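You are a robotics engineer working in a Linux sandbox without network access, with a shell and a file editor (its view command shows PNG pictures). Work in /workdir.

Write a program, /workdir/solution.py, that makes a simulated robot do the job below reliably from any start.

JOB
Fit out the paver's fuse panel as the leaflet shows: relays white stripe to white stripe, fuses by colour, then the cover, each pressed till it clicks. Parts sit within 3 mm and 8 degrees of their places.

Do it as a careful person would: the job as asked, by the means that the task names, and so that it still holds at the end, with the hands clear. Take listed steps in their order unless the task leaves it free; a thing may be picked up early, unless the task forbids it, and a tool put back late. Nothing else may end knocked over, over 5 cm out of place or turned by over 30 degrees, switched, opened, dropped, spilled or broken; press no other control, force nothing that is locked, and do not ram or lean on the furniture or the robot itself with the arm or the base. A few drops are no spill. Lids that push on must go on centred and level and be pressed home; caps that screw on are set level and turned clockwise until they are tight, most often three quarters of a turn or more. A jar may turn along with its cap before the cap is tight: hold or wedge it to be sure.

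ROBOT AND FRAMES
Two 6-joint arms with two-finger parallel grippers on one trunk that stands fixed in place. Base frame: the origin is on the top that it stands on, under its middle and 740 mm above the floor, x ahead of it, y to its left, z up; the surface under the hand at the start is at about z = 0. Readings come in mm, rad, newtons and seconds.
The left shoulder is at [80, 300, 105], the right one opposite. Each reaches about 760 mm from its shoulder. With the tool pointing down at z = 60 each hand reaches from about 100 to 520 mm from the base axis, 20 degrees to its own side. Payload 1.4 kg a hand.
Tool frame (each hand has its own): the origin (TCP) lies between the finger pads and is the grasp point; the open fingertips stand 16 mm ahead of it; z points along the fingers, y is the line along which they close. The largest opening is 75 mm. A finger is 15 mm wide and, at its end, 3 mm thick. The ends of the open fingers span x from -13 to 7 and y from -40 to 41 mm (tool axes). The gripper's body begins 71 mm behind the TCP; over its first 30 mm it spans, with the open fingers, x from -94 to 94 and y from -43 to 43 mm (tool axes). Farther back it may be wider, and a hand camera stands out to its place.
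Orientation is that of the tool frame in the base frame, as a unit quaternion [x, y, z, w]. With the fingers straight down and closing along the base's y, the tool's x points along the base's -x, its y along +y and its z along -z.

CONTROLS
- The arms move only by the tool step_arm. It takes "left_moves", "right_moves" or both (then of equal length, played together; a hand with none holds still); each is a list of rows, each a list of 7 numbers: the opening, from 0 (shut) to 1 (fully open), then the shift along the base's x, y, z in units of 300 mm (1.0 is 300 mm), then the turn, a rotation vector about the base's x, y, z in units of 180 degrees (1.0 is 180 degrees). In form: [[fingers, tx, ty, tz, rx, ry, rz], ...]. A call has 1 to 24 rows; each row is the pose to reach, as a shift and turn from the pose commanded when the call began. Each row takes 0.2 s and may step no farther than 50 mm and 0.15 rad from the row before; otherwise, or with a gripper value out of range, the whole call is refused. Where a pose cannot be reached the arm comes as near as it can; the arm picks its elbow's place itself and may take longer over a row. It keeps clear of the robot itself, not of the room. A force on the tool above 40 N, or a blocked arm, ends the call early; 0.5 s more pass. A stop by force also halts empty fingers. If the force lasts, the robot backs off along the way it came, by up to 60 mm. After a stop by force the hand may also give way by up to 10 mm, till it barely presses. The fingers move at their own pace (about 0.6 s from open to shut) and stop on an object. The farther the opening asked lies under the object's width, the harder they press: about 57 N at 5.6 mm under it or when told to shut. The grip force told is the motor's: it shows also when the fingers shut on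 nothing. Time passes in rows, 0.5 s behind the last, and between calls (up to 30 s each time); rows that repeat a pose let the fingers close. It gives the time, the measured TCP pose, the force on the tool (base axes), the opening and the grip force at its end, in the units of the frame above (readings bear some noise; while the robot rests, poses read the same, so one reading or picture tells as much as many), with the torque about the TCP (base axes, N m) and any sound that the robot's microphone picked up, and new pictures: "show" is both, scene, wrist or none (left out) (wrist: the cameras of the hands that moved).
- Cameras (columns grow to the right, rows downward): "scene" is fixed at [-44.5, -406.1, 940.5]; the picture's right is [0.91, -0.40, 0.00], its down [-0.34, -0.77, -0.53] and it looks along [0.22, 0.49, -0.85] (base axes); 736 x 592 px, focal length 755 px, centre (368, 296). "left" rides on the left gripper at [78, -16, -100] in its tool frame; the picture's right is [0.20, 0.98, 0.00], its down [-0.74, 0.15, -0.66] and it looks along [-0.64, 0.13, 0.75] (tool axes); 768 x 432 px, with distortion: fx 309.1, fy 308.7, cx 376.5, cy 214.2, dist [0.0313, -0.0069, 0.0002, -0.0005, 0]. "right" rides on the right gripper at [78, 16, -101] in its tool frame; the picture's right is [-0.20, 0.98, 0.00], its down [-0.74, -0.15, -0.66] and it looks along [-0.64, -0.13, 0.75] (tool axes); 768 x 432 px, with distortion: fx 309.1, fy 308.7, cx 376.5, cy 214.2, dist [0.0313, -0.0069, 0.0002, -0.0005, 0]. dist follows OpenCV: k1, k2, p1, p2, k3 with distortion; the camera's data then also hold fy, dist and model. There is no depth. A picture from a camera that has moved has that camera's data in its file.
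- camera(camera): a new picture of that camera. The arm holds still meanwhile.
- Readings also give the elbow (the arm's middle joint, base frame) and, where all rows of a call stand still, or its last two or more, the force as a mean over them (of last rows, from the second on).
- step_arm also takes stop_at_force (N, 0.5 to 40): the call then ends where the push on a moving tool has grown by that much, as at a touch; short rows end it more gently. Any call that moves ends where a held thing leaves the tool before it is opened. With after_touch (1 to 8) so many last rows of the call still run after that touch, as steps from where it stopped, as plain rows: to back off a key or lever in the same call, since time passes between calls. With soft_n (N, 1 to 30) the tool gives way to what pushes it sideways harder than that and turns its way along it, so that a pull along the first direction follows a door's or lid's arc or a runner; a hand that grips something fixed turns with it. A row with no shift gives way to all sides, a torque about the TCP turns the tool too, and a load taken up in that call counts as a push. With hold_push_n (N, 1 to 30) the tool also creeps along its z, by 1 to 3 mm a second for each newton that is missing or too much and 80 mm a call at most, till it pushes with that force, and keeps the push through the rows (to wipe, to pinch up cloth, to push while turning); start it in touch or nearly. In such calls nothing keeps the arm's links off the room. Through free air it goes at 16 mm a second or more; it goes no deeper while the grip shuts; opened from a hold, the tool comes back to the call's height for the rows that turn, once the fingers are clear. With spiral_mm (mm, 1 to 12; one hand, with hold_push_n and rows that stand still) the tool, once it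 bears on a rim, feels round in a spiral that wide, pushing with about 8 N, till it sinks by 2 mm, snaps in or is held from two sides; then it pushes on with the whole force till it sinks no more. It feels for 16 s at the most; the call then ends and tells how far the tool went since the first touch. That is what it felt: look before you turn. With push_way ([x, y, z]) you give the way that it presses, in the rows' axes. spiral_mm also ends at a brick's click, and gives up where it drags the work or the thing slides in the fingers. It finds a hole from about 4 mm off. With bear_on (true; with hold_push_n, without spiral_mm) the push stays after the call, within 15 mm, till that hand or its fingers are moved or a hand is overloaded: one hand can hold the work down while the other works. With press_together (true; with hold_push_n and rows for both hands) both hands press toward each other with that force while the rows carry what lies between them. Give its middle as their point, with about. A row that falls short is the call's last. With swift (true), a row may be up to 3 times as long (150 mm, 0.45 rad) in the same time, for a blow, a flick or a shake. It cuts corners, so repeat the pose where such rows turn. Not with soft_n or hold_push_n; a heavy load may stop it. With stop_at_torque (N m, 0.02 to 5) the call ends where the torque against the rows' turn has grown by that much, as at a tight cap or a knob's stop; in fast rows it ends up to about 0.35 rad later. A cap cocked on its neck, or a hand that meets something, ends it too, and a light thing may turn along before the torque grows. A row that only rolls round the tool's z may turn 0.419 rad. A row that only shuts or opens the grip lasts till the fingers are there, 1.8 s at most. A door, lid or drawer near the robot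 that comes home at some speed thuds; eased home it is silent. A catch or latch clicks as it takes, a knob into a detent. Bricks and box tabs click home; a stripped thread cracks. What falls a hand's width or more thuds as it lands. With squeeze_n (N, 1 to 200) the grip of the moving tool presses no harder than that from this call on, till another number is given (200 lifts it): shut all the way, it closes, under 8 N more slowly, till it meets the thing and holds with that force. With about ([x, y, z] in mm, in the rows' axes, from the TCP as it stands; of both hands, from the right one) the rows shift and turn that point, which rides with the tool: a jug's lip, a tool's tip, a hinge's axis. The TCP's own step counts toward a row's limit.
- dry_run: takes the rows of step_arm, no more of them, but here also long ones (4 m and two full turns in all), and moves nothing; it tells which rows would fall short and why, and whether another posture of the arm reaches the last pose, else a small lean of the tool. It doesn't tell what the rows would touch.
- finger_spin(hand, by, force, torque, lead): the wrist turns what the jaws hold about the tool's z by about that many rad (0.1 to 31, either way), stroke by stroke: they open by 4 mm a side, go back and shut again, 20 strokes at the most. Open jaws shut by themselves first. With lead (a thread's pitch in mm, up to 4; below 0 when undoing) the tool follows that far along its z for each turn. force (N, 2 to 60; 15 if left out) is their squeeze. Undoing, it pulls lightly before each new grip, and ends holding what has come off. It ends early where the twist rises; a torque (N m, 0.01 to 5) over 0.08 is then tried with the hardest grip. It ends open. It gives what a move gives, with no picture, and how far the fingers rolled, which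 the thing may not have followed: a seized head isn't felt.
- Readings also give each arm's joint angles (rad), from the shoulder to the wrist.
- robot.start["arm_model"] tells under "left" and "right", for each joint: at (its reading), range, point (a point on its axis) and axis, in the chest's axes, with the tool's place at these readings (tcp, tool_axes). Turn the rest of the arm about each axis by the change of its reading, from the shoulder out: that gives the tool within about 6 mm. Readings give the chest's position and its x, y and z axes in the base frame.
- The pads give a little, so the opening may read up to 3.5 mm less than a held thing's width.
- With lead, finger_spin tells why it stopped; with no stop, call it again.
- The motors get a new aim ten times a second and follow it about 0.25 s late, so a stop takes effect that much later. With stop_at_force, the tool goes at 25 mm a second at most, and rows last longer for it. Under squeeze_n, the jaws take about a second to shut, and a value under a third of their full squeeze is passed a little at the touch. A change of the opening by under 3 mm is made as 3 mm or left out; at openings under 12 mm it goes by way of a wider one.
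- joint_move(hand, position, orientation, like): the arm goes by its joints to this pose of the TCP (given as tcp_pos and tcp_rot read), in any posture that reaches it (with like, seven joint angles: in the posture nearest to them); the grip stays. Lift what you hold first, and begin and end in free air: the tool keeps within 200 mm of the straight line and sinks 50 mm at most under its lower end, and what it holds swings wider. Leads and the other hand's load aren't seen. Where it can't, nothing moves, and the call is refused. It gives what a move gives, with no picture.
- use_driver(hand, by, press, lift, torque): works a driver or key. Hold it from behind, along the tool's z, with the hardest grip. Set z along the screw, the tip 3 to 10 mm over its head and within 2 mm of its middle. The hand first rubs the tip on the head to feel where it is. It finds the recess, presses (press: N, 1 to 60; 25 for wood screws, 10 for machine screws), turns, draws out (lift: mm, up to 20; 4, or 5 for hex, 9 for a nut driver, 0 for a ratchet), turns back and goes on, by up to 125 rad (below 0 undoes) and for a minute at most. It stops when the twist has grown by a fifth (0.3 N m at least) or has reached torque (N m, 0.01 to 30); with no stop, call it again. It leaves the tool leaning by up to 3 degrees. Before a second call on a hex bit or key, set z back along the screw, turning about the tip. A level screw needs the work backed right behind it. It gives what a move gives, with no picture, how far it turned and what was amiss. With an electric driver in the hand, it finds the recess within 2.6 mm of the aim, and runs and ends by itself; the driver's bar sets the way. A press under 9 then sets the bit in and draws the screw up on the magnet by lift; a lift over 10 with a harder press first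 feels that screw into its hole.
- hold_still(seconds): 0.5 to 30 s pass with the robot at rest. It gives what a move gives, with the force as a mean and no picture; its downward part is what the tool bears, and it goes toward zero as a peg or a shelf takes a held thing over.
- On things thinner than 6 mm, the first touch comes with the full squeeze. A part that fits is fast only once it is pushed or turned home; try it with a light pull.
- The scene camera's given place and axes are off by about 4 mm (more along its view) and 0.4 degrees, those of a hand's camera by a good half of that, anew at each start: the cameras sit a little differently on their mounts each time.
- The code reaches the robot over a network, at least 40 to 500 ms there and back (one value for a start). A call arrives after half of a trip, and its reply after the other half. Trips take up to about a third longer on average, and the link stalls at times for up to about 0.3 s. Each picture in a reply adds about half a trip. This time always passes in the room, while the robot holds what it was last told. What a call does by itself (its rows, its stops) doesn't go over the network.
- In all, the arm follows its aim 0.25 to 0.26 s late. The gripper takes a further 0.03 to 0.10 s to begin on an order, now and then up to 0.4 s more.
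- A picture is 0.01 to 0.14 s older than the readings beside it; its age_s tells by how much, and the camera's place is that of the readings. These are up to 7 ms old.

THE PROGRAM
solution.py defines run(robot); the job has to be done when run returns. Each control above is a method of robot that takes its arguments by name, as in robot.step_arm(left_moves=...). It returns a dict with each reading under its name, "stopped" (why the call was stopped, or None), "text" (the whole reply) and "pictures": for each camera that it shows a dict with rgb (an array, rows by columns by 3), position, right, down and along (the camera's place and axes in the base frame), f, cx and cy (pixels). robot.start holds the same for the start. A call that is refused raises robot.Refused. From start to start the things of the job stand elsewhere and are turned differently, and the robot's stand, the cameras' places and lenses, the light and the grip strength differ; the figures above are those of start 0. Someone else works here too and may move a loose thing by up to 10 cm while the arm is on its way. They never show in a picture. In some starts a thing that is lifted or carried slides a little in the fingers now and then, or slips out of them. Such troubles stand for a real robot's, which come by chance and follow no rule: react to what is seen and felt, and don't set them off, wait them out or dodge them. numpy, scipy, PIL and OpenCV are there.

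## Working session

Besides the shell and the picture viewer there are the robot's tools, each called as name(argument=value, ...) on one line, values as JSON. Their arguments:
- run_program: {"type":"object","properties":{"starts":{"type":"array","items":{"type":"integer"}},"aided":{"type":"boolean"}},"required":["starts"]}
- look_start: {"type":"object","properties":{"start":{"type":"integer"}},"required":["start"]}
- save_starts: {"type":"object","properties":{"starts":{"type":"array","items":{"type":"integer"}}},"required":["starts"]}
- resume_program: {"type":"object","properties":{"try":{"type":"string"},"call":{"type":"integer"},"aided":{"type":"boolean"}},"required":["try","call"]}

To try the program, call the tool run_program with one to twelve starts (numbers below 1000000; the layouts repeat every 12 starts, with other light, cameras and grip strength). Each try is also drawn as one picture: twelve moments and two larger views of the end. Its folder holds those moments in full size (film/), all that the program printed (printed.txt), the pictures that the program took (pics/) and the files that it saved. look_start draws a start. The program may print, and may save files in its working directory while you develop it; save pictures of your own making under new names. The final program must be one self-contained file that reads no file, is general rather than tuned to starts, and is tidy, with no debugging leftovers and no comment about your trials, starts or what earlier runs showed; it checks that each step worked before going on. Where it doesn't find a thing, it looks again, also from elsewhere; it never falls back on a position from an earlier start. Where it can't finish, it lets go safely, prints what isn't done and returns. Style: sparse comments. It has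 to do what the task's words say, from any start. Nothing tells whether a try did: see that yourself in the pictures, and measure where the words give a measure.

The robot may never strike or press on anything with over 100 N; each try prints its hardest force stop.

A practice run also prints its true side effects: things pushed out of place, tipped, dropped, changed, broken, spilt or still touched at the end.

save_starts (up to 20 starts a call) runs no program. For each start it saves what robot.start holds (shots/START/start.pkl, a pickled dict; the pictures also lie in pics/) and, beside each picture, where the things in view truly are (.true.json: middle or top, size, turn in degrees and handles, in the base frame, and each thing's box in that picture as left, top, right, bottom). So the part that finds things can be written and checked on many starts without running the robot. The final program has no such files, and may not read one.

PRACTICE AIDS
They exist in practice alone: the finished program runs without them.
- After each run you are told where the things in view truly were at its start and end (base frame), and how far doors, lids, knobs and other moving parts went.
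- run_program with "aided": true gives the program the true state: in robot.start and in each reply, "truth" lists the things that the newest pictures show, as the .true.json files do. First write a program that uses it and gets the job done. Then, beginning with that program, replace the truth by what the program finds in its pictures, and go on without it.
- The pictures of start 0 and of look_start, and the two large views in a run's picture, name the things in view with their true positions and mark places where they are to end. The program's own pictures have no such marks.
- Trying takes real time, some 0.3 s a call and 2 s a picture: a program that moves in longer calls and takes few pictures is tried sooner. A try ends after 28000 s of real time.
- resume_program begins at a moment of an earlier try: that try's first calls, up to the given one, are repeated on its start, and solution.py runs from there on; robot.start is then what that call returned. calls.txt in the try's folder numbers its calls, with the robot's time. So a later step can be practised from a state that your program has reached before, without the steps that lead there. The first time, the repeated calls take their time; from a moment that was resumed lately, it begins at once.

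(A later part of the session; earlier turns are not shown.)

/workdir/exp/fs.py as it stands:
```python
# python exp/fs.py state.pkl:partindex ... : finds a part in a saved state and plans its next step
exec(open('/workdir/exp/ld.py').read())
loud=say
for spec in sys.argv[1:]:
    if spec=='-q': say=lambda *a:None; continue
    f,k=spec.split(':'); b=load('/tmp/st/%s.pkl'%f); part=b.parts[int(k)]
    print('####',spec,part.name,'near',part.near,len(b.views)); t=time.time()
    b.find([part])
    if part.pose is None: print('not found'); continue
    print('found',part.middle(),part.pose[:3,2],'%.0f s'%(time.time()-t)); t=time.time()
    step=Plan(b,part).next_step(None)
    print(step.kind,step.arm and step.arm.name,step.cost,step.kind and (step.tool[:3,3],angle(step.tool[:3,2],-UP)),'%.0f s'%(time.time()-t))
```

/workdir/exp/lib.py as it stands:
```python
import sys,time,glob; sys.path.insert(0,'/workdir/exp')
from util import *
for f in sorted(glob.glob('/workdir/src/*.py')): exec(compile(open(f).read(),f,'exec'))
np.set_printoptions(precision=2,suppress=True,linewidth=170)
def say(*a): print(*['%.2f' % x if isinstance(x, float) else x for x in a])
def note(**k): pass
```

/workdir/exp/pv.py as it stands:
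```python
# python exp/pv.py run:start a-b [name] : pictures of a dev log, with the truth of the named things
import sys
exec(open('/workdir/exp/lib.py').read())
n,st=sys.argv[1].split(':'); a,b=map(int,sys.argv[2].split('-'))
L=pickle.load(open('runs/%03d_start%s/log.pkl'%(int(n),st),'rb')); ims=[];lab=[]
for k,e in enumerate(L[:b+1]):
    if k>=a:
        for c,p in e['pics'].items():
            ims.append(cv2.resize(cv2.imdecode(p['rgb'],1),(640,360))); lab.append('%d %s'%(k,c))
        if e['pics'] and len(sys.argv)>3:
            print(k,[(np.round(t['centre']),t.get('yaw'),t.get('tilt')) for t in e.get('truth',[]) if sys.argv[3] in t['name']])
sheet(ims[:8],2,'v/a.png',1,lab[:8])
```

run_program(starts=[120,121,122,123,125,127,128,129,130,131], aided=true)

```text
start 120: the program ran to its end; ended at 1734 s after 780 calls; force stops 0; side effects: none; picture: runs/037_start120/film.png
truly, at the start (base frame, mm): orange fuse middle [333.0, -101.0, 4.0], turned 75.0 degrees; yellow fuse middle [88.0, 98.0, 4.0], turned 103.0 degrees; green fuse middle [171.0, 84.0, 4.0], turned 107.0 degrees; blue fuse middle [198.0, -138.0, 22.0], turned 61.0 degrees; green fuse middle [81.0, 10.0, 4.0], turned -13.0 degrees; red fuse middle [124.0, -186.0, 4.0], turned 117.0 degrees; grey relay middle [232.0, 326.0, 14.0], turned -12.0 degrees; brown relay middle [219.0, 159.0, 14.0], turned 79.0 degrees; grey relay middle [135.0, 174.0, 14.0], turned 84.0 degrees; fuse panel cover middle [240.0, 436.0, 18.0], turned 8.0 degrees; terminals box middle [665.0, -330.0, 30.0], turned -95.0 degrees; fuse panel leaflet middle [534.0, -21.0, 133.0], turned -96.0 degrees; contact cleaner can middle [665.0, 650.0, 99.0], turned -70.0 degrees
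truly, at the end (base frame, mm): orange fuse middle [290.0, -109.0, 4.0], turned -177.0 degrees; yellow fuse middle [65.0, 97.0, 4.0], turned 101.0 degrees; green fuse middle [171.0, 84.0, 4.0], turned 107.0 degrees; blue fuse middle [198.0, -138.0, 22.0], turned 61.0 degrees; green fuse middle [81.0, 10.0, 4.0], turned -13.0 degrees; red fuse middle [124.0, -186.0, 4.0], turned 117.0 degrees; brown relay middle [108.0, 80.0, 14.0], turned -96.0 degrees; grey relay middle [330.0, 169.0, 35.0], turned -90.0 degrees; fuse panel cover middle [240.0, 436.0, 18.0], turned 8.0 degrees
Not fitted: grey relay, brown relay, orange fuse, yellow fuse, green fuse, blue fuse, green fuse, red fuse, cover

calls 781 pics 183 cpu 232

start 121: the program ran to its end; ended at 1623 s after 953 calls; force stops 0; side effects: none; picture: runs/037_start121/film.png
truly, at the start (base frame, mm): orange fuse middle [383.0, -180.0, 4.0], turned -166.0 degrees; yellow fuse middle [142.0, -49.0, 4.0], turned -50.0 degrees; green fuse middle [256.0, -83.0, 4.0], turned -177.0 degrees; blue fuse middle [314.0, -337.0, 4.0], turned -130.0 degrees; green fuse middle [147.0, -157.0, 4.0], turned 161.0 degrees; red fuse middle [176.0, -267.0, 4.0], turned 89.0 degrees; grey relay middle [183.0, 190.0, 14.0], turned -57.0 degrees; brown relay middle [77.0, 54.0, 14.0], turned 61.0 degrees; grey relay middle [187.0, 57.0, 14.0], turned -147.0 degrees; fuse panel cover middle [387.0, 391.0, 18.0], turned 58.0 degrees; terminals box middle [665.0, -430.0, 30.0], turned -95.0 degrees; fuse panel leaflet middle [578.0, 20.0, 133.0], turned -84.0 degrees; contact cleaner can middle [665.0, 550.0, 99.0], turned -70.0 degrees
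truly, at the end (base frame, mm): orange fuse middle [329.0, 35.0, 41.0], turned 90.0 degrees; yellow fuse middle [330.0, 16.0, 41.0], turned -90.0 degrees; green fuse middle [330.0, -41.0, 41.0], turned -90.0 degrees; blue fuse middle [329.0, -22.0, 41.0], turned -90.0 degrees; green fuse middle [329.0, -3.0, 41.0], turned -90.0 degrees; red fuse middle [330.0, -60.0, 41.0], turned 90.0 degrees; grey relay middle [186.0, 269.0, 14.0], turned -53.0 degrees; brown relay middle [330.0, 109.0, 35.0], turned -90.0 degrees; grey relay middle [330.0, 69.0, 35.0], turned -90.0 degrees; fuse panel cover middle [387.0, 391.0, 18.0], turned 58.0 degrees
Not fitted: grey relay, cover

calls 954 pics 166 cpu 197

start 122: the program ran to its end; ended at 1738 s after 963 calls; force stops 0; side effects: none; picture: runs/037_start122/film.png
truly, at the start (base frame, mm): orange fuse middle [215.0, -106.0, 22.0], turned -90.0 degrees; yellow fuse middle [255.0, -65.0, 4.0], turned -101.0 degrees; green fuse middle [103.0, -62.0, 4.0], turned 96.0 degrees; blue fuse middle [27.0, -175.0, 4.0], turned 49.0 degrees; green fuse middle [303.0, -222.0, 4.0], turned 35.0 degrees; red fuse middle [143.0, -172.0, 4.0], turned -84.0 degrees; grey relay middle [176.0, 208.0, 14.0], turned -14.0 degrees; brown relay middle [141.0, -8.0, 14.0], turned -2.0 degrees; grey relay middle [237.0, 142.0, 14.0], turned -165.0 degrees; fuse panel cover middle [393.0, 310.0, 18.0], turned -28.0 degrees; fuse panel leaflet middle [535.0, -32.0, 133.0], turned -110.0 degrees; contact cleaner can middle [665.0, 550.0, 99.0], turned -70.0 degrees; terminals box middle [665.0, -430.0, 30.0], turned -95.0 degrees
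truly, at the end (base frame, mm): orange fuse middle [329.0, 35.0, 41.0], turned 90.0 degrees; yellow fuse middle [329.0, 16.0, 41.0], turned -90.0 degrees; green fuse middle [329.0, -3.0, 41.0], turned 90.0 degrees; blue fuse middle [27.0, -175.0, 4.0], turned 49.0 degrees; green fuse middle [370.0, -269.0, 17.0], turned -153.0 degrees; red fuse middle [143.0, -172.0, 4.0], turned -84.0 degrees; grey relay middle [330.0, 69.0, 36.0], turned -90.0 degrees; brown relay middle [330.0, 109.0, 35.0], turned -90.0 degrees; grey relay middle [237.0, 142.0, 14.0], turned -165.0 degrees; fuse panel cover middle [393.0, 310.0, 18.0], turned -28.0 degrees
Not fitted: grey relay, blue fuse, green fuse, red fuse, cover

calls 964 pics 153 cpu 182

start 123: the program ran to its end; ended at 1742 s after 921 calls; force stops 0; side effects: none; picture: runs/037_start123/film.png
truly, at the start (base frame, mm): orange fuse middle [134.0, 233.0, 4.0], turned 19.0 degrees; yellow fuse middle [211.0, 270.0, 4.0], turned -102.0 degrees; green fuse middle [272.0, 122.0, 4.0], turned 47.0 degrees; blue fuse middle [87.0, 165.0, 4.0], turned -175.0 degrees; green fuse middle [216.0, 25.0, 4.0], turned -143.0 degrees; red fuse middle [296.0, -35.0, 4.0], turned -105.0 degrees; grey relay middle [346.0, 442.0, 14.0], turned 118.0 degrees; brown relay middle [294.0, 322.0, 14.0], turned 5.0 degrees; grey relay middle [416.0, 317.0, 14.0], turned 38.0 degrees; fuse panel cover middle [631.0, 313.0, 18.0], turned -46.0 degrees; terminals box middle [308.0, -421.0, 30.0], turned -140.0 degrees; fuse panel leaflet middle [571.0, -21.0, 133.0], turned -134.0 degrees
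truly, at the end (base frame, mm): orange fuse middle [399.0, 145.0, 41.0], turned -135.0 degrees; yellow fuse middle [386.0, 132.0, 41.0], turned -135.0 degrees; green fuse middle [346.0, 91.0, 41.0], turned 45.0 degrees; blue fuse middle [359.0, 105.0, 41.0], turned 45.0 degrees; green fuse middle [372.0, 118.0, 40.0], turned -135.0 degrees; red fuse middle [313.0, 275.0, 4.0], turned 109.0 degrees; brown relay middle [451.0, 197.0, 35.0], turned -135.0 degrees; grey relay middle [423.0, 169.0, 35.0], turned -135.0 degrees; fuse panel cover middle [631.0, 313.0, 18.0], turned -46.0 degrees; terminals box middle [308.0, -421.0, 30.0], turned -140.0 degrees
Not fitted: grey relay, red fuse, cover

calls 922 pics 152 cpu 149

start 125: the program ran to its end; ended at 1874 s after 862 calls; force stops 0; side effects: none; picture: runs/037_start125/film.png
truly, at the start (base frame, mm): yellow fuse middle [324.0, -338.0, 4.0], turned -103.0 degrees; green fuse middle [387.0, -363.0, 4.0], turned 179.0 degrees; blue fuse middle [570.0, -290.0, 4.0], turned 74.0 degrees; green fuse middle [443.0, -458.0, 4.0], turned 29.0 degrees; red fuse middle [541.0, -355.0, 4.0], turned 41.0 degrees; grey relay middle [172.0, -49.0, 14.0], turned 13.0 degrees; brown relay middle [331.0, -226.0, 14.0], turned 128.0 degrees; grey relay middle [214.0, -178.0, 14.0], turned -76.0 degrees; fuse panel cover middle [293.0, 143.0, 18.0], turned -28.0 degrees; contact cleaner can middle [293.0, 435.0, 99.0], turned -25.0 degrees; fuse panel leaflet middle [605.0, -63.0, 133.0], turned -49.0 degrees
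truly, at the end (base frame, mm): orange fuse middle [420.0, -166.0, 41.0], turned 135.0 degrees; yellow fuse middle [432.0, -177.0, 50.0], turned 147.0 degrees; green fuse middle [447.0, -193.0, 40.0], turned -45.0 degrees; green fuse middle [443.0, -458.0, 4.0], turned 29.0 degrees; red fuse middle [541.0, -355.0, 4.0], turned 41.0 degrees; grey relay middle [172.0, -49.0, 14.0], turned 13.0 degrees; brown relay middle [368.0, -113.0, 35.0], turned -45.0 degrees; grey relay middle [397.0, -142.0, 35.0], turned -45.0 degrees; fuse panel cover middle [293.0, 143.0, 18.0], turned -28.0 degrees
Not fitted: grey relay, yellow fuse, blue fuse, green fuse, red fuse, cover

calls 863 pics 167 cpu 306

start 127: the program ran to its end; ended at 1737 s after 993 calls; force stops 0; side effects: none; picture: runs/037_start127/film.png
truly, at the start (base frame, mm): orange fuse middle [336.0, -168.0, 4.0], turned -81.0 degrees; yellow fuse middle [261.0, -44.0, 8.0], turned 156.0 degrees; green fuse middle [97.0, 3.0, 4.0], turned 55.0 degrees; green fuse middle [138.0, -109.0, 4.0], turned -12.0 degrees; grey relay middle [151.0, 182.0, 14.0], turned -132.0 degrees; brown relay middle [133.0, 80.0, 14.0], turned 147.0 degrees; grey relay middle [214.0, 141.0, 14.0], turned 139.0 degrees; fuse panel cover middle [322.0, 383.0, 18.0], turned -50.0 degrees; fuse panel leaflet middle [551.0, 57.0, 133.0], turned -91.0 degrees; terminals box middle [665.0, -430.0, 30.0], turned -95.0 degrees; contact cleaner can middle [665.0, 550.0, 99.0], turned -70.0 degrees
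truly, at the end (base frame, mm): orange fuse middle [329.0, 35.0, 41.0], turned 90.0 degrees; yellow fuse middle [330.0, 16.0, 41.0], turned -90.0 degrees; green fuse middle [330.0, -41.0, 41.0], turned -90.0 degrees; blue fuse middle [329.0, -22.0, 40.0], turned 90.0 degrees; green fuse middle [330.0, -3.0, 40.0], turned 90.0 degrees; red fuse middle [241.0, 92.0, 4.0], turned 18.0 degrees; grey relay middle [151.0, 182.0, 14.0], turned -132.0 degrees; brown relay middle [330.0, 109.0, 35.0], turned -90.0 degrees; grey relay middle [330.0, 69.0, 35.0], turned -90.0 degrees; fuse panel cover middle [322.0, 383.0, 18.0], turned -50.0 degrees
Not fitted: grey relay, red fuse, cover

calls 994 pics 166 cpu 193

start 128: the program ran to its end; ended at 1740 s after 851 calls; force stops 0; side effects: none; picture: runs/037_start128/film.png
truly, at the start (base frame, mm): orange fuse middle [145.0, -91.0, 4.0], turned 70.0 degrees; yellow fuse middle [149.0, 60.0, 4.0], turned -170.0 degrees; green fuse middle [261.0, -51.0, 9.0], turned 136.0 degrees; blue fuse middle [317.0, -184.0, 4.0], turned -155.0 degrees; green fuse middle [258.0, -115.0, 4.0], turned -172.0 degrees; red fuse middle [133.0, -171.0, 4.0], turned 46.0 degrees; grey relay middle [232.0, 192.0, 14.0], turned -99.0 degrees; brown relay middle [215.0, 104.0, 14.0], turned -92.0 degrees; grey relay middle [150.0, 207.0, 14.0], turned 37.0 degrees; fuse panel cover middle [241.0, 354.0, 18.0], turned 143.0 degrees; fuse panel leaflet middle [541.0, 17.0, 133.0], turned -93.0 degrees; terminals box middle [665.0, -430.0, 30.0], turned -95.0 degrees; contact cleaner can middle [665.0, 550.0, 99.0], turned -70.0 degrees
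truly, at the end (base frame, mm): orange fuse middle [330.0, 35.0, 42.0], turned 90.0 degrees; yellow fuse middle [149.0, 60.0, 4.0], turned -170.0 degrees; green fuse middle [261.0, -51.0, 9.0], turned 136.0 degrees; blue fuse middle [317.0, -184.0, 4.0], turned -155.0 degrees; green fuse middle [280.0, -239.0, 4.0], turned -128.0 degrees; red fuse middle [133.0, -171.0, 4.0], turned 46.0 degrees; grey relay middle [330.0, 69.0, 35.0], turned -90.0 degrees; brown relay middle [248.0, 165.0, 14.0], turned -64.0 degrees; grey relay middle [150.0, 207.0, 14.0], turned 37.0 degrees; fuse panel cover middle [241.0, 354.0, 18.0], turned 143.0 degrees
Not fitted: grey relay, brown relay, yellow fuse, green fuse, blue fuse, green fuse, red fuse, cover

calls 852 pics 193 cpu 272

start 129: the program ran to its end; ended at 1753 s after 857 calls; force stops 0; side effects: none; picture: runs/037_start129/film.png
truly, at the start (base frame, mm): orange fuse middle [258.0, -118.0, 10.0], turned 94.0 degrees; yellow fuse middle [130.0, -11.0, 4.0], turned -96.0 degrees; green fuse middle [68.0, -72.0, 4.0], turned -78.0 degrees; blue fuse middle [244.0, -361.0, 4.0], turned -54.0 degrees; green fuse middle [83.0, -107.0, 4.0], turned 48.0 degrees; red fuse middle [325.0, -270.0, 4.0], turned 43.0 degrees; grey relay middle [267.0, 222.0, 14.0], turned -76.0 degrees; brown relay middle [223.0, 53.0, 14.0], turned 148.0 degrees; grey relay middle [222.0, 156.0, 14.0], turned 133.0 degrees; fuse panel cover middle [455.0, 311.0, 18.0], turned 87.0 degrees; fuse panel leaflet middle [526.0, -85.0, 133.0], turned -87.0 degrees; terminals box middle [665.0, -480.0, 30.0], turned -95.0 degrees; contact cleaner can middle [665.0, 500.0, 99.0], turned -70.0 degrees
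truly, at the end (base frame, mm): orange fuse middle [329.0, -15.0, 41.0], turned 90.0 degrees; yellow fuse middle [329.0, -34.0, 40.0], turned 90.0 degrees; green fuse middle [184.0, 100.0, 4.0], turned 80.0 degrees; blue fuse middle [244.0, -361.0, 4.0], turned -54.0 degrees; green fuse middle [329.0, -53.0, 41.0], turned 90.0 degrees; red fuse middle [325.0, -270.0, 4.0], turned 43.0 degrees; grey relay middle [330.0, 19.0, 35.0], turned -90.0 degrees; brown relay middle [330.0, 59.0, 35.0], turned -90.0 degrees; grey relay middle [222.0, 156.0, 14.0], turned 133.0 degrees; fuse panel cover middle [455.0, 311.0, 18.0], turned 87.0 degrees
Not fitted: grey relay, blue fuse, green fuse, red fuse, cover

calls 858 pics 154 cpu 200

start 130: the program ran to its end; ended at 1732 s after 820 calls; force stops 1, the hardest at 40 N; side effects: none; picture: runs/037_start130/film.png
truly, at the start (base frame, mm): orange fuse middle [114.0, -182.0, 4.0], turned 173.0 degrees; yellow fuse middle [254.0, -164.0, 4.0], turned -180.0 degrees; green fuse middle [158.0, -60.0, 4.0], turned -25.0 degrees; blue fuse middle [223.0, -404.0, 4.0], turned -156.0 degrees; green fuse middle [24.0, -154.0, 4.0], turned -149.0 degrees; red fuse middle [302.0, -275.0, 4.0], turned -166.0 degrees; grey relay middle [81.0, -45.0, 14.0], turned 126.0 degrees; brown relay middle [220.0, -38.0, 14.0], turned -125.0 degrees; grey relay middle [229.0, 28.0, 14.0], turned -33.0 degrees; fuse panel cover middle [399.0, 270.0, 18.0], turned 176.0 degrees; fuse panel leaflet middle [562.0, -131.0, 133.0], turned -96.0 degrees; contact cleaner can middle [665.0, 450.0, 99.0], turned -70.0 degrees; terminals box middle [665.0, -530.0, 30.0], turned -95.0 degrees
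truly, at the end (base frame, mm): orange fuse middle [330.0, -65.0, 41.0], turned 90.0 degrees; yellow fuse middle [238.0, -40.0, 4.0], turned 161.0 degrees; green fuse middle [158.0, -60.0, 4.0], turned -25.0 degrees; blue fuse middle [223.0, -404.0, 4.0], turned -156.0 degrees; green fuse middle [330.0, -103.0, 41.0], turned 90.0 degrees; red fuse middle [302.0, -275.0, 4.0], turned -166.0 degrees; grey relay middle [330.0, -31.0, 35.0], turned -90.0 degrees; brown relay middle [330.0, 9.0, 35.0], turned -90.0 degrees; grey relay middle [220.0, 27.0, 14.0], turned -72.0 degrees; fuse panel cover middle [399.0, 270.0, 18.0], turned 176.0 degrees
Not fitted: grey relay, yellow fuse, blue fuse, green fuse, red fuse, cover

calls 821 pics 126 cpu 118

start 131: the program ran to its end; ended at 1723 s after 953 calls; force stops 0; side effects: none; picture: runs/037_start131/film.png
truly, at the start (base frame, mm): orange fuse middle [291.0, -277.0, 4.0], turned 110.0 degrees; yellow fuse middle [102.0, -147.0, 4.0], turned 165.0 degrees; green fuse middle [215.0, -168.0, 22.0], turned -90.0 degrees; blue fuse middle [325.0, -387.0, 4.0], turned -156.0 degrees; green fuse middle [143.0, -248.0, 4.0], turned 26.0 degrees; red fuse middle [130.0, -372.0, 4.0], turned -137.0 degrees; grey relay middle [106.0, 80.0, 14.0], turned -121.0 degrees; brown relay middle [219.0, -22.0, 14.0], turned 114.0 degrees; grey relay middle [114.0, -55.0, 14.0], turned -52.0 degrees; fuse panel cover middle [259.0, 236.0, 18.0], turned 177.0 degrees; fuse panel leaflet middle [525.0, -165.0, 133.0], turned -100.0 degrees; contact cleaner can middle [665.0, 450.0, 99.0], turned -70.0 degrees; terminals box middle [665.0, -530.0, 30.0], turned -95.0 degrees
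truly, at the end (base frame, mm): orange fuse middle [330.0, -65.0, 41.0], turned 90.0 degrees; green fuse middle [330.0, -141.0, 41.0], turned 90.0 degrees; blue fuse middle [327.0, -389.0, 4.0], turned -156.0 degrees; green fuse middle [296.0, -57.0, 27.0], turned -179.0 degrees; red fuse middle [130.0, -372.0, 4.0], turned -137.0 degrees; grey relay middle [330.0, -31.0, 35.0], turned -90.0 degrees; brown relay middle [330.0, 9.0, 35.0], turned -90.0 degrees; grey relay middle [114.0, -55.0, 14.0], turned -52.0 degrees; fuse panel cover middle [259.0, 236.0, 18.0], turned 177.0 degrees
Not fitted: grey relay, green fuse, blue fuse, red fuse, cover

calls 954 pics 165 cpu 304
```

```bash
cd /workdir; cp exp/final_v2.py solution.py
for d in runs/037_*; do echo "#### $d"; grep -E "DROP|inserted|pressed|STOPPED|REFUSED|^[a-zA-Z]" $d/say.txt | grep -v -E "dropped on purpose|Not fitted" | sed -E 's/(DROP [a-z]+ [a-z]+) panel (\[[^]]*\]).*/\1 \2/; s/(inserted True).*/\1/' | cut -c1-100 | tr '\n' ';' | cut -c1-1800; echo; done
```

```text
#### runs/037_start120
[182] DROP brown relay [-40.  56.  83.];brown relay: it is nowhere to be seen;brown relay: it is nowhere to be seen;brown relay: it is nowhere to be seen;brown relay: it is nowhere to be seen;brown relay: it is nowhere to be seen;grey relay: something is in the way;[630] DROP grey relay [  4. -35.  83.];[732] inserted True;[751] DROP orange fuse [70. 57. 96.];

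#### runs/037_start121
[182] DROP brown relay [ 1. 59. 86.];[220] inserted True;[299] DROP grey relay [-57.   5.  81.];grey relay: something is in the way;[385] inserted True;[407] DROP orange fuse [ 57. -90.  78.];[486] inserted True;[511] DROP green fuse [  -6. -102.   69.];[563] inserted True;[589] DROP yellow fuse [-14. -63.  96.];[653] inserted True;[699] DROP green fuse [  3. -69. 104.];[742] inserted True;[759] DROP blue fuse [ 52. -97.  78.];[835] inserted True;[864] DROP red fuse [  52. -134.   82.];[947] inserted True;

#### runs/037_start122
[193] DROP brown relay [-68.  38.  78.];[325] inserted True;[396] DROP grey relay [-17.  35.  96.];  [514] STOPPED stopped in row 5 (left hand): the held thing left the tool; the commanded pose is no;grey relay: the left arm stopped: stopped in row 5 (left hand): the held thing left the tool; the co;[628] inserted True;[644] DROP orange fuse [  2. -13.  88.];[703] inserted True;[731] DROP green fuse [ 50. -48.  77.];[780] inserted True;[817] DROP yellow fuse [-26.  -8.  84.];[879] inserted True;[922] DROP green fuse [ 37. -41.  99.];green fuse: there is no way to bring it to its place;

#### runs/037_start123
[140] DROP brown relay [-74.  32.  92.];[260] inserted True;[306] DROP grey relay [-36.  22. 122.];[410] inserted True;[449] DROP orange fuse [ -2. -44.  76.];[497] inserted True;[512] DROP green fuse [  27. -132.   78.];[602] inserted True;[619] DROP yellow fuse [ 42. -99.  89.];[672] inserted True;[705] DROP green fuse [ 10. -64.  97.];[767] inserted True;[802] DROP blue fuse [  30. -106.  100.];[880] inserted True;

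#### runs/037_start125
[160] DROP brown relay [-14.  24.  80.];[261] inserted True;[344] DROP grey relay [-52.   0.  82.];[496] inserted False 8.05 [ 0.19 -0.42  8.32 -0.47 -1.07 -0.14];[510] inserted False 8.44 [ 0.04 -0.11  9.12 -0.15 -0.54 -0.06];[524] inserted True;[558] DROP orange fuse [-11.  17.  91.];[623] inserted True;[659] DROP green fuse [ 30. -17. 112.];[733] inserted True;[747] DROP yellow fuse [ -9. -39.  92.];yellow fuse: there is no way to bring it to its place;yellow fuse: there is no way to bring it to its place;

#### runs/037_start127
brown relay: something is in the way;[142] DROP brown relay [-55.  41.  82.];[246] inserted True;[346] DROP grey relay [-0. 20. 85.];[418] inserted True;[437] DROP orange fuse [ 45. -65.  83.];[546] inserted True;[575] DROP green fuse [ 12. -10. 107.];[648] inserted True;[686] DROP yellow fuse [-29.  11.  88.];[735] inserted True;[790] DROP green fuse [  60. -189.   49.];[831] inserted True;[854] DROP blue fuse [  34. -105.  117.];[933] inserted True;[946] DROP red fuse [  46. -115.   81.];

#### runs/037_start128
[132] DROP brown relay [-1. 58. 86.];brown relay: it is nowhere to be seen;brown relay: it is nowhere to be seen;brown relay: it is nowhere to be seen;brown relay: it is nowhere to be seen;brown relay: it is nowhere to be seen;grey relay: something is in the way;[568] DROP grey relay [-38.  77.  94.];grey relay: something is in the way;[723] inserted True;[745] DROP orange fuse [ 25. -27.  80.];[819] inserted True;

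#### runs/037_start129
[160] DROP brown relay [-18.  44.  83.];[283] inserted True;[330] DROP grey relay [ -8.  37. 116.];grey relay: something is in the way;[434] inserted True;[478] DROP orange fuse [-17.  12.  95.];[538] inserted True;[559] DROP green fuse [52. 51. 81.];[661] inserted True;[675] DROP yellow fuse [ 36. -52. 103.];[755] inserted True;[812] DROP green fuse [-12. -54.  95.];

#### runs/037_start130
[162] DROP brown relay [-46.  65.  81.];[356] inserted True;[422] DROP grey relay [-2. 20. 87.];  [468] STOPPED stopped in row 4 (left hand): the force on the tool passed its limit at 40 N (the re;[469] inserted True;[493] DROP orange fuse [ 35. -29.  84.];[573] inserted True;[594] DROP green fuse [ 42. -49.  92.];green fuse: out of reach;[690] inserted True;[733] DROP yellow fuse [-18. -20.  88.];

#### runs/037_start131
[135] DROP brown relay [  2.  58. 104.];[210] inserted True;[293] DROP grey relay [ 22. -46.  88.];[429] inserted False 7.96 [-1.12 -1.55  8.51 -0.92 -0.68 -0.18];[446] inserted True;[466] DROP orange fuse [  42. -100.   75.];[576] inserted True;[652] DROP green fuse [-14. -36.  77.];green fuse: there is no way to bring it to its place;green fuse: there is no way to bring it to its place;green fuse: there is no way to bring it to its place;green fuse: there is no way to bring it to its place;green fuse: there is no way to bring it to its place;[788] DROP yellow fuse [ -5. -59.  71.];[846] inserted True;[861] DROP green fuse [-40. -95.  86.];[947] inserted True;
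```

```bash
cd /workdir; export OMP_NUM_THREADS=1 OPENBLAS_NUM_THREADS=1; awk -F'[][]' '$2>=130 && $2<=215' runs/037_start128/say.txt | grep -v -E "sight|down|reset|push|track" | cut -c1-150 | head -50;  echo; awk -F'[][]' '$2>=180 && $2<=270' runs/037_start120/say.txt | grep -v -E "sight|down|reset|push|track" | cut -c1-150 | head -50; python exp/pv.py 37:128 134-146 "brown"
```

```text
[130]   way round 385.33 [385. 295. 294.]
[130]   way round 385.33 [385. 295. 294.]
[130] measure brown relay 1.85 lean 2 [-2.1  0.1  2.1] 1.08 err [-0.1  0.3 -1.6] tilt 3/0
[130] == brown relay insert left 0.43 [-0. 61. 56.] tilt 2 t=262
[132] DROP brown relay panel [-1. 58. 86.] [-0.02  1.    0.  ]
[139]   try brown relay [-84. 124.  40.] 0.87
[139]   fit brown relay [-86.63 123.84  13.9 ] [0.93 0.37 0.  ] 2 0.61 0.97
[139]   try brown relay [-164. -124.   26.] 0.44
[139]   fit brown relay [-167.63 -125.1    11.81] [-0.05 -0.1   0.99] 1 0.37 0.53
[139]   try brown relay [-152. -104.   40.] 0.37
[139]   fit brown relay [-157.56 -114.22   21.72] [-0.08 -0.15  0.99] 1 0.35 0.51
[139]   try brown relay [-100.  108.    4.] 0.33
[139]   fit brown relay [-86.63 123.84  13.9 ] [0.93 0.37 0.  ] 2 0.60 0.97
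[139]   try brown relay [-180. -140.   14.] 0.31
[139]   fit brown relay [-180.43 -142.6    14.28] [0.44 0.89 0.09] 1 0.28 0.70
[139]   try brown relay [  -8. -180.   40.] 0.12
[139]   fit brown relay [ -17.12 -182.76   22.87] [ 0.95  0.3  -0.05] 1 0.41 0.28
[139]   try brown relay [-64. 136.  40.] 0.11
[139]   fit brown relay [-86.61 123.84  13.9 ] [0.93 0.37 0.  ] 2 0.61 0.97
[139]   try brown relay [ 12. 136.  40.] 0.11
[139]   fit brown relay [ 21.71 143.86  23.56] [ 0.93  0.08 -0.36] 1 0.29 0.00
[139]   try brown relay [-188. -164.    4.] 0.08
[139]   fit brown relay [-186.2  -151.2     8.74] [0.3  0.94 0.15] 1 0.30 0.61
[139]   try brown relay [ -12. -156.   40.] 0.07
[139]   fit brown relay [ -15.7  -167.27   54.72] [ 0.92  0.35 -0.19] 1 0.32 0.24
[139]   try brown relay [ 256. -460.   26.] 0.05
[139]   try brown relay [ 232. -420.   40.] 0.05
[139]   fit brown relay [ 240.87 -425.87   55.41] [-0.4   0.92 -0.06] 1 0.25 0.23
[139]   try brown relay [ -16. -132.   54.] 0.05
[139]   fit brown relay [ -24.99 -140.24   49.26] [ 0.93  0.33 -0.16] 1 0.36 0.13
[139]   try brown relay [  -4. -208.   26.] 0.04
[139]   fit brown relay [ -14.26 -199.72   12.84] [ 0.94  0.34 -0.06] 1 0.41 0.24
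[147]   try brown relay [-84. 124.  40.] 0.87
[147]   fit brown relay [-86.63 123.84  13.9 ] [0.93 0.37 0.  ] 2 0.61 0.97
[147]   try brown relay [-164. -124.   26.] 0.44
[147]   fit brown relay [-167.63 -125.1    11.81] [-0.05 -0.1   0.99] 1 0.37 0.53
[147]   try brown relay [-152. -104.   40.] 0.37
[147]   fit brown relay [-157.56 -114.22   21.72] [-0.08 -0.15  0.99] 1 0.35 0.51
[147]   try brown relay [-100.  108.    4.] 0.33
[147]   fit brown relay [-86.63 123.84  13.9 ] [0.93 0.37 0.  ] 2 0.60 0.97
[147]   try brown relay [-180. -140.   14.] 0.31
[147]   fit brown relay [-180.43 -142.6    14.28] [0.44 0.89 0.09] 1 0.28 0.70
[147]   try brown relay [  0. 148.  14.] 0.11
[147]   fit brown relay [  7.18 140.6   23.87] [-0.12 -0.97  0.21] 2 0.21 0.09
[147]   try brown relay [-64. 136.  40.] 0.11
[147]   fit brown relay [-86.61 123.84  13.9 ] [0.93 0.37 0.  ] 2 0.61 0.97
[147]   try brown relay [-188. -164.    4.] 0.08
[147]   fit brown relay [-186.2  -151.2     8.74] [0.3  0.94 0.15] 1 0.30 0.61
[147]   try brown relay [ 256. -460.   26.] 0.05
[147]   try brown relay [ 232. -420.   40.] 0.05

[180]   way round 424.96 [425. 341. 338.]
[180]   way round 424.96 [425. 341. 338.]
[180] measure brown relay 1.23 lean 1 [-2.   0.1  1. ] 1.19 err [-0.2  0.5 -0.7] tilt 2/0
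[180] == brown relay insert left 0.58 [-0. 61. 55.] tilt 1 t=377
[182] DROP brown relay panel [-40.  56.  83.] [0.14 0.99 0.01]
[190]   try brown relay [ -16. -220.   26.] 0.12
[190]   fit brown relay [  -9.73 -224.22   13.95] [0.76 0.65 0.02] 1 0.19 0.27
[190]   try brown relay [ -32. -204.   40.] 0.10
[190]   fit brown relay [ -26.68 -212.81   25.7 ] [ 0.06 -0.18 -0.98] 1 0.14 0.16
[190]   try brown relay [  -4. -240.   14.] 0.09
[190]   fit brown relay [  -5.81 -234.05   21.29] [ 0.93  0.23 -0.27] 1 0.21 0.29
[190]   try brown relay [  0. 148.  14.] 0.08
[190]   fit brown relay [  3.44 156.39  22.13] [0.01 0.02 1.  ] 2 0.21 0.08
[190]   try brown relay [-196. -296.   14.] 0.06
[190]   fit brown relay [-191.54 -302.61   25.82] [0.68 0.72 0.12] 1 0.18 0.27
[190]   try brown relay [-184. -272.   26.] 0.04
[190]   fit brown relay [-171.37 -266.1    24.  ] [0. 0. 1.] 1 0.24 0.16
[192]   try brown relay [ -16. -220.   26.] 0.12
[192]   fit brown relay [  -9.73 -224.22   13.95] [0.76 0.65 0.02] 1 0.19 0.27
[192]   try brown relay [ -32. -204.   40.] 0.10
[192]   fit brown relay [ -26.68 -212.81   25.7 ] [ 0.06 -0.18 -0.98] 1 0.14 0.16
[192]   try brown relay [  -4. -240.   14.] 0.09
[192]   fit brown relay [  -5.81 -234.05   21.29] [ 0.93  0.23 -0.27] 1 0.21 0.29
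[192]   try brown relay [-196. -296.   14.] 0.06
[192]   fit brown relay [-191.54 -302.61   25.82] [0.68 0.72 0.12] 1 0.18 0.27
[192]   try brown relay [  0. 148.  14.] 0.05
[192]   fit brown relay [ -5.43 146.66  24.17] [-0.07  0.32  0.94] 3 0.18 0.10
[192]   try brown relay [-184. -272.   26.] 0.04
[192]   fit brown relay [-171.37 -266.1    24.  ] [0. 0. 1.] 1 0.24 0.16
[254] views 22 uncovered 59 of 827
[254]   try brown relay [-228.  -72.   26.] 0.60
[254]   fit brown relay [-226.99  -68.96   12.03] [-0.99  0.11 -0.02] 2 0.68 0.89
[254]   try brown relay [-216.  -92.   40.] 0.19
[254]   fit brown relay [-226.58  -69.72   13.9 ] [-0.99  0.12  0.  ] 3 0.56 0.89
[254]   try brown relay [-240.  -52.   14.] 0.16
[254]   fit brown relay [-227.   -69.7   13.9] [-0.99  0.1   0.  ] 3 0.62 0.92
[254]   try brown relay [-216.  -52.   14.] 0.11
[254]   fit brown relay [-226.91  -69.68   13.9 ] [-0.99  0.1   0.  ] 4 0.55 0.91
[254]   try brown relay [ 264. -444.   26.] 0.10
[254]   fit brown relay [ 268.13 -435.24   21.93] [-0.84  0.48  0.25] 1 0.18 0.34
[254]   try brown relay [ 232. -444.   40.] 0.09
[254]   fit brown relay [ 234.48 -449.09   51.53] [-0.7  -0.67  0.24] 1 0.37 0.38
[254]   try brown relay [ 232. -468.   40.] 0.08
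[254]   fit brown relay [ 238.72 -463.45   48.8 ] [-0.72 -0.67  0.2 ] 1 0.38 0.32
[254]   try brown relay [   8. -260.   26.] 0.08
[254]   fit brown relay [   2.93 -252.28   11.1 ] [0.12 0.28 0.95] 4 0.25 0.27
[254]   try brown relay [ 256. -472.   26.] 0.07
[254]   fit brown relay [ 259.47 -464.41   10.85] [-0.75  0.56  0.35] 1 0.23 0.27
[254]   try brown relay [ 224. -492.   40.] 0.07
[254]   fit brown relay [ 228.55 -485.02   52.01] [-0.82  0.15  0.55] 2 0.34 0.40
134 [(array([239., 172.,  14.]), -68.0, 90)]
137 [(array([239., 172.,  14.]), -68.0, 90)]
139 [(array([239., 172.,  14.]), -68.0, 90)]
```

View /workdir/v/a.png

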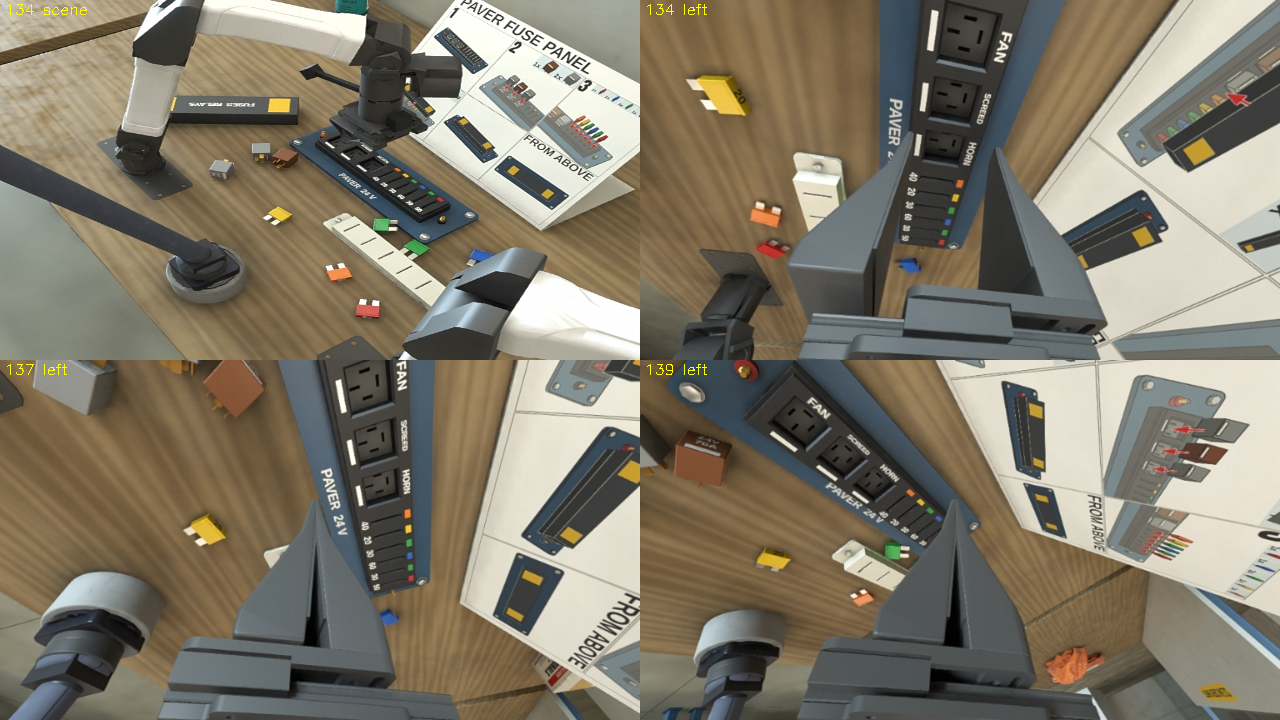

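```bash
cd /workdir; ls; ls src exp | head -150; cmp solution.py exp/final_v2.py && echo same; wc -l solution.py src/*; diff -r src src_ctx13
```

```text
build.py
dev_tail.py
exp
pics
runs
shots
solution.py
src
src_ctx10
src_ctx11
src_ctx12
src_ctx13
src_ctx3
src_ctx4
src_ctx5
src_ctx7
src_ctx9
start0
v
exp:
aims.py
ba1.pkl
ba1.py
ba2.pkl
ba2.py
base0.py
cal.pkl
calls.py
check.py
col.pkl
dr.py
ds.py
e1.py
e10run.py
e2.py
e3.py
e4.py
e4run.py
e5run.py
e6run.py
e7run.py
e8run.py
e9run.py
f1.py
final_v1.py
final_v2.py
fits.pkl
found24.pkl
found25.pkl
found26.pkl
found27.pkl
found28.pkl
found29.pkl
found30.pkl
found31.pkl
found32.pkl
found33.pkl
found34.pkl
found35.pkl
fs.py
g1.py
g2.py
g3.py
g4.py
g5.py
g6.py
g7.py
geo.py
h9.py
kin.py
last.py
ld.py
lib.py
lint.py
lo.py
lo2.py
lov.py
lov2.py
m1.py
m2.py
mt.py
o1.py
o10.py
o2.py
o3.py
o4.py
o5.py
o6.py
o7.py
o8.py
o9.py
p1.py
p10.py
p11.py
p12.py
p13.py
p14.py
p15.py
p16.py
p17.py
p2.py
p20.py
p21.py
p3.py
p4.py
p5.py
p6.py
p7.py
p8.py
p9.py
panels.pkl
ps.py
pv.py
q1.py
q2.py
q3.py
q4.py
q5.py
q6.py
r1.py
r2.py
r3.py
r4.py
r5.py
r6.py
rests.py
rp.py
rs.py
show.py
st.py
sub.py
sv.py
t1.py
t10.py
t2.py
t3.py
t4.py
t5.py
t6.py
t7.py
t8.py
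t9.py
util.py
v1.py
v10.py
v11.py
v2.py
v3.py
v4.py
v5.py
v6.py
v7.py
v8.py
v9.py
w1.py
w10.py
w11.py
w12.py
w13.py
w14.py
w15.py
w2.py
w3.py
w4.py
w5.py
w6.py
w7.py
w8.py
w9.py
same
  2173 solution.py
   167 src/a_geom.py
   176 src/b_panel.py
   292 src/c_arm.py
   120 src/d_room.py
   218 src/e_fit.py
   163 src/f_parts.py
   208 src/g_bench.py
   175 src/h_find.py
   319 src/i_plan.py
   373 src/j_work.py
  4384 total
diff -r src/f_parts.py src_ctx13/f_parts.py
61,66c61,63
<         """A fuse that stands on the rack or right over a slot has its blades down in it, out of sight."""
<         if pose is not None and self.shape is FUSE and pose[2, 2] < -.8:
<             x, y, z = apply(pose, FUSE.middle)
<             slotted = z > 40 and abs(x) < 4 and np.abs(y - SLOT_Y).min() < 4 and abs(pose[0, 0]) > .97
<             if slotted or (18 < z < 40 and abs(x) > 60):
<                 pose = pose @ frame(rx(180), 2 * FUSE.middle)
---
>         """A fuse that stands well above the table has its blades down in a slot, out of sight."""
>         if pose is not None and self.shape is FUSE and pose[2, 2] < -.8 and apply(pose, FUSE.middle)[2] > 18:
>             pose = pose @ frame(rx(180), 2 * FUSE.middle)
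diff -r src/h_find.py src_ctx13/h_find.py
6c6
< LEVELS = (4., 14., 26., 40., 54.)
---
> LEVELS = (4., 14., 26., 40.)
134,136c134
<         gaps = taken.distances(points).min(0)
<         borne = (points[:, 2] < LEVELS[-1]) | (gaps < 25)
<         values = likely[k, i, j] * borne * ramp(gaps, -4, 3 if part.shape is FUSE else 12)
---
>         values = likely[k, i, j] * ramp(taken.distances(points).min(0), -4, 3 if part.shape is FUSE else 12)
diff -r src/i_plan.py src_ctx13/i_plan.py
302,305d301
<         if best is NO_WAY and options:
<             # No grip leads on from here, but any of them will bring it into the open.
<             cost, arm, grip, width = options[0]
<             return Step(cost, 'take', arm, pose @ grip.tool, (grip, width))
311c307
<             pose, low = self.part.pose, self.part.middle()[2] < 17
---
>             pose, low = self.part.pose, self.part.middle()[2] < 20
diff -r src/j_work.py src_ctx13/j_work.py
55,57c55,57
<         moved = min(apart(shape, T, pose) for T in turned(shape, before))
<         painted = outline * min(1., filled / .4) > (.25 if sought else .5) and not (odd and moved > 6)
<         glaring = outline > (.4 if sought else .6) and apart(shape, before, pose) < 4
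---
>         change = apart(shape, before, pose)
>         painted = outline * min(1., filled / .4) > (.25 if sought else .5) and not (odd and change > 6)
>         glaring = outline > (.4 if sought else .6) and change < 4
```

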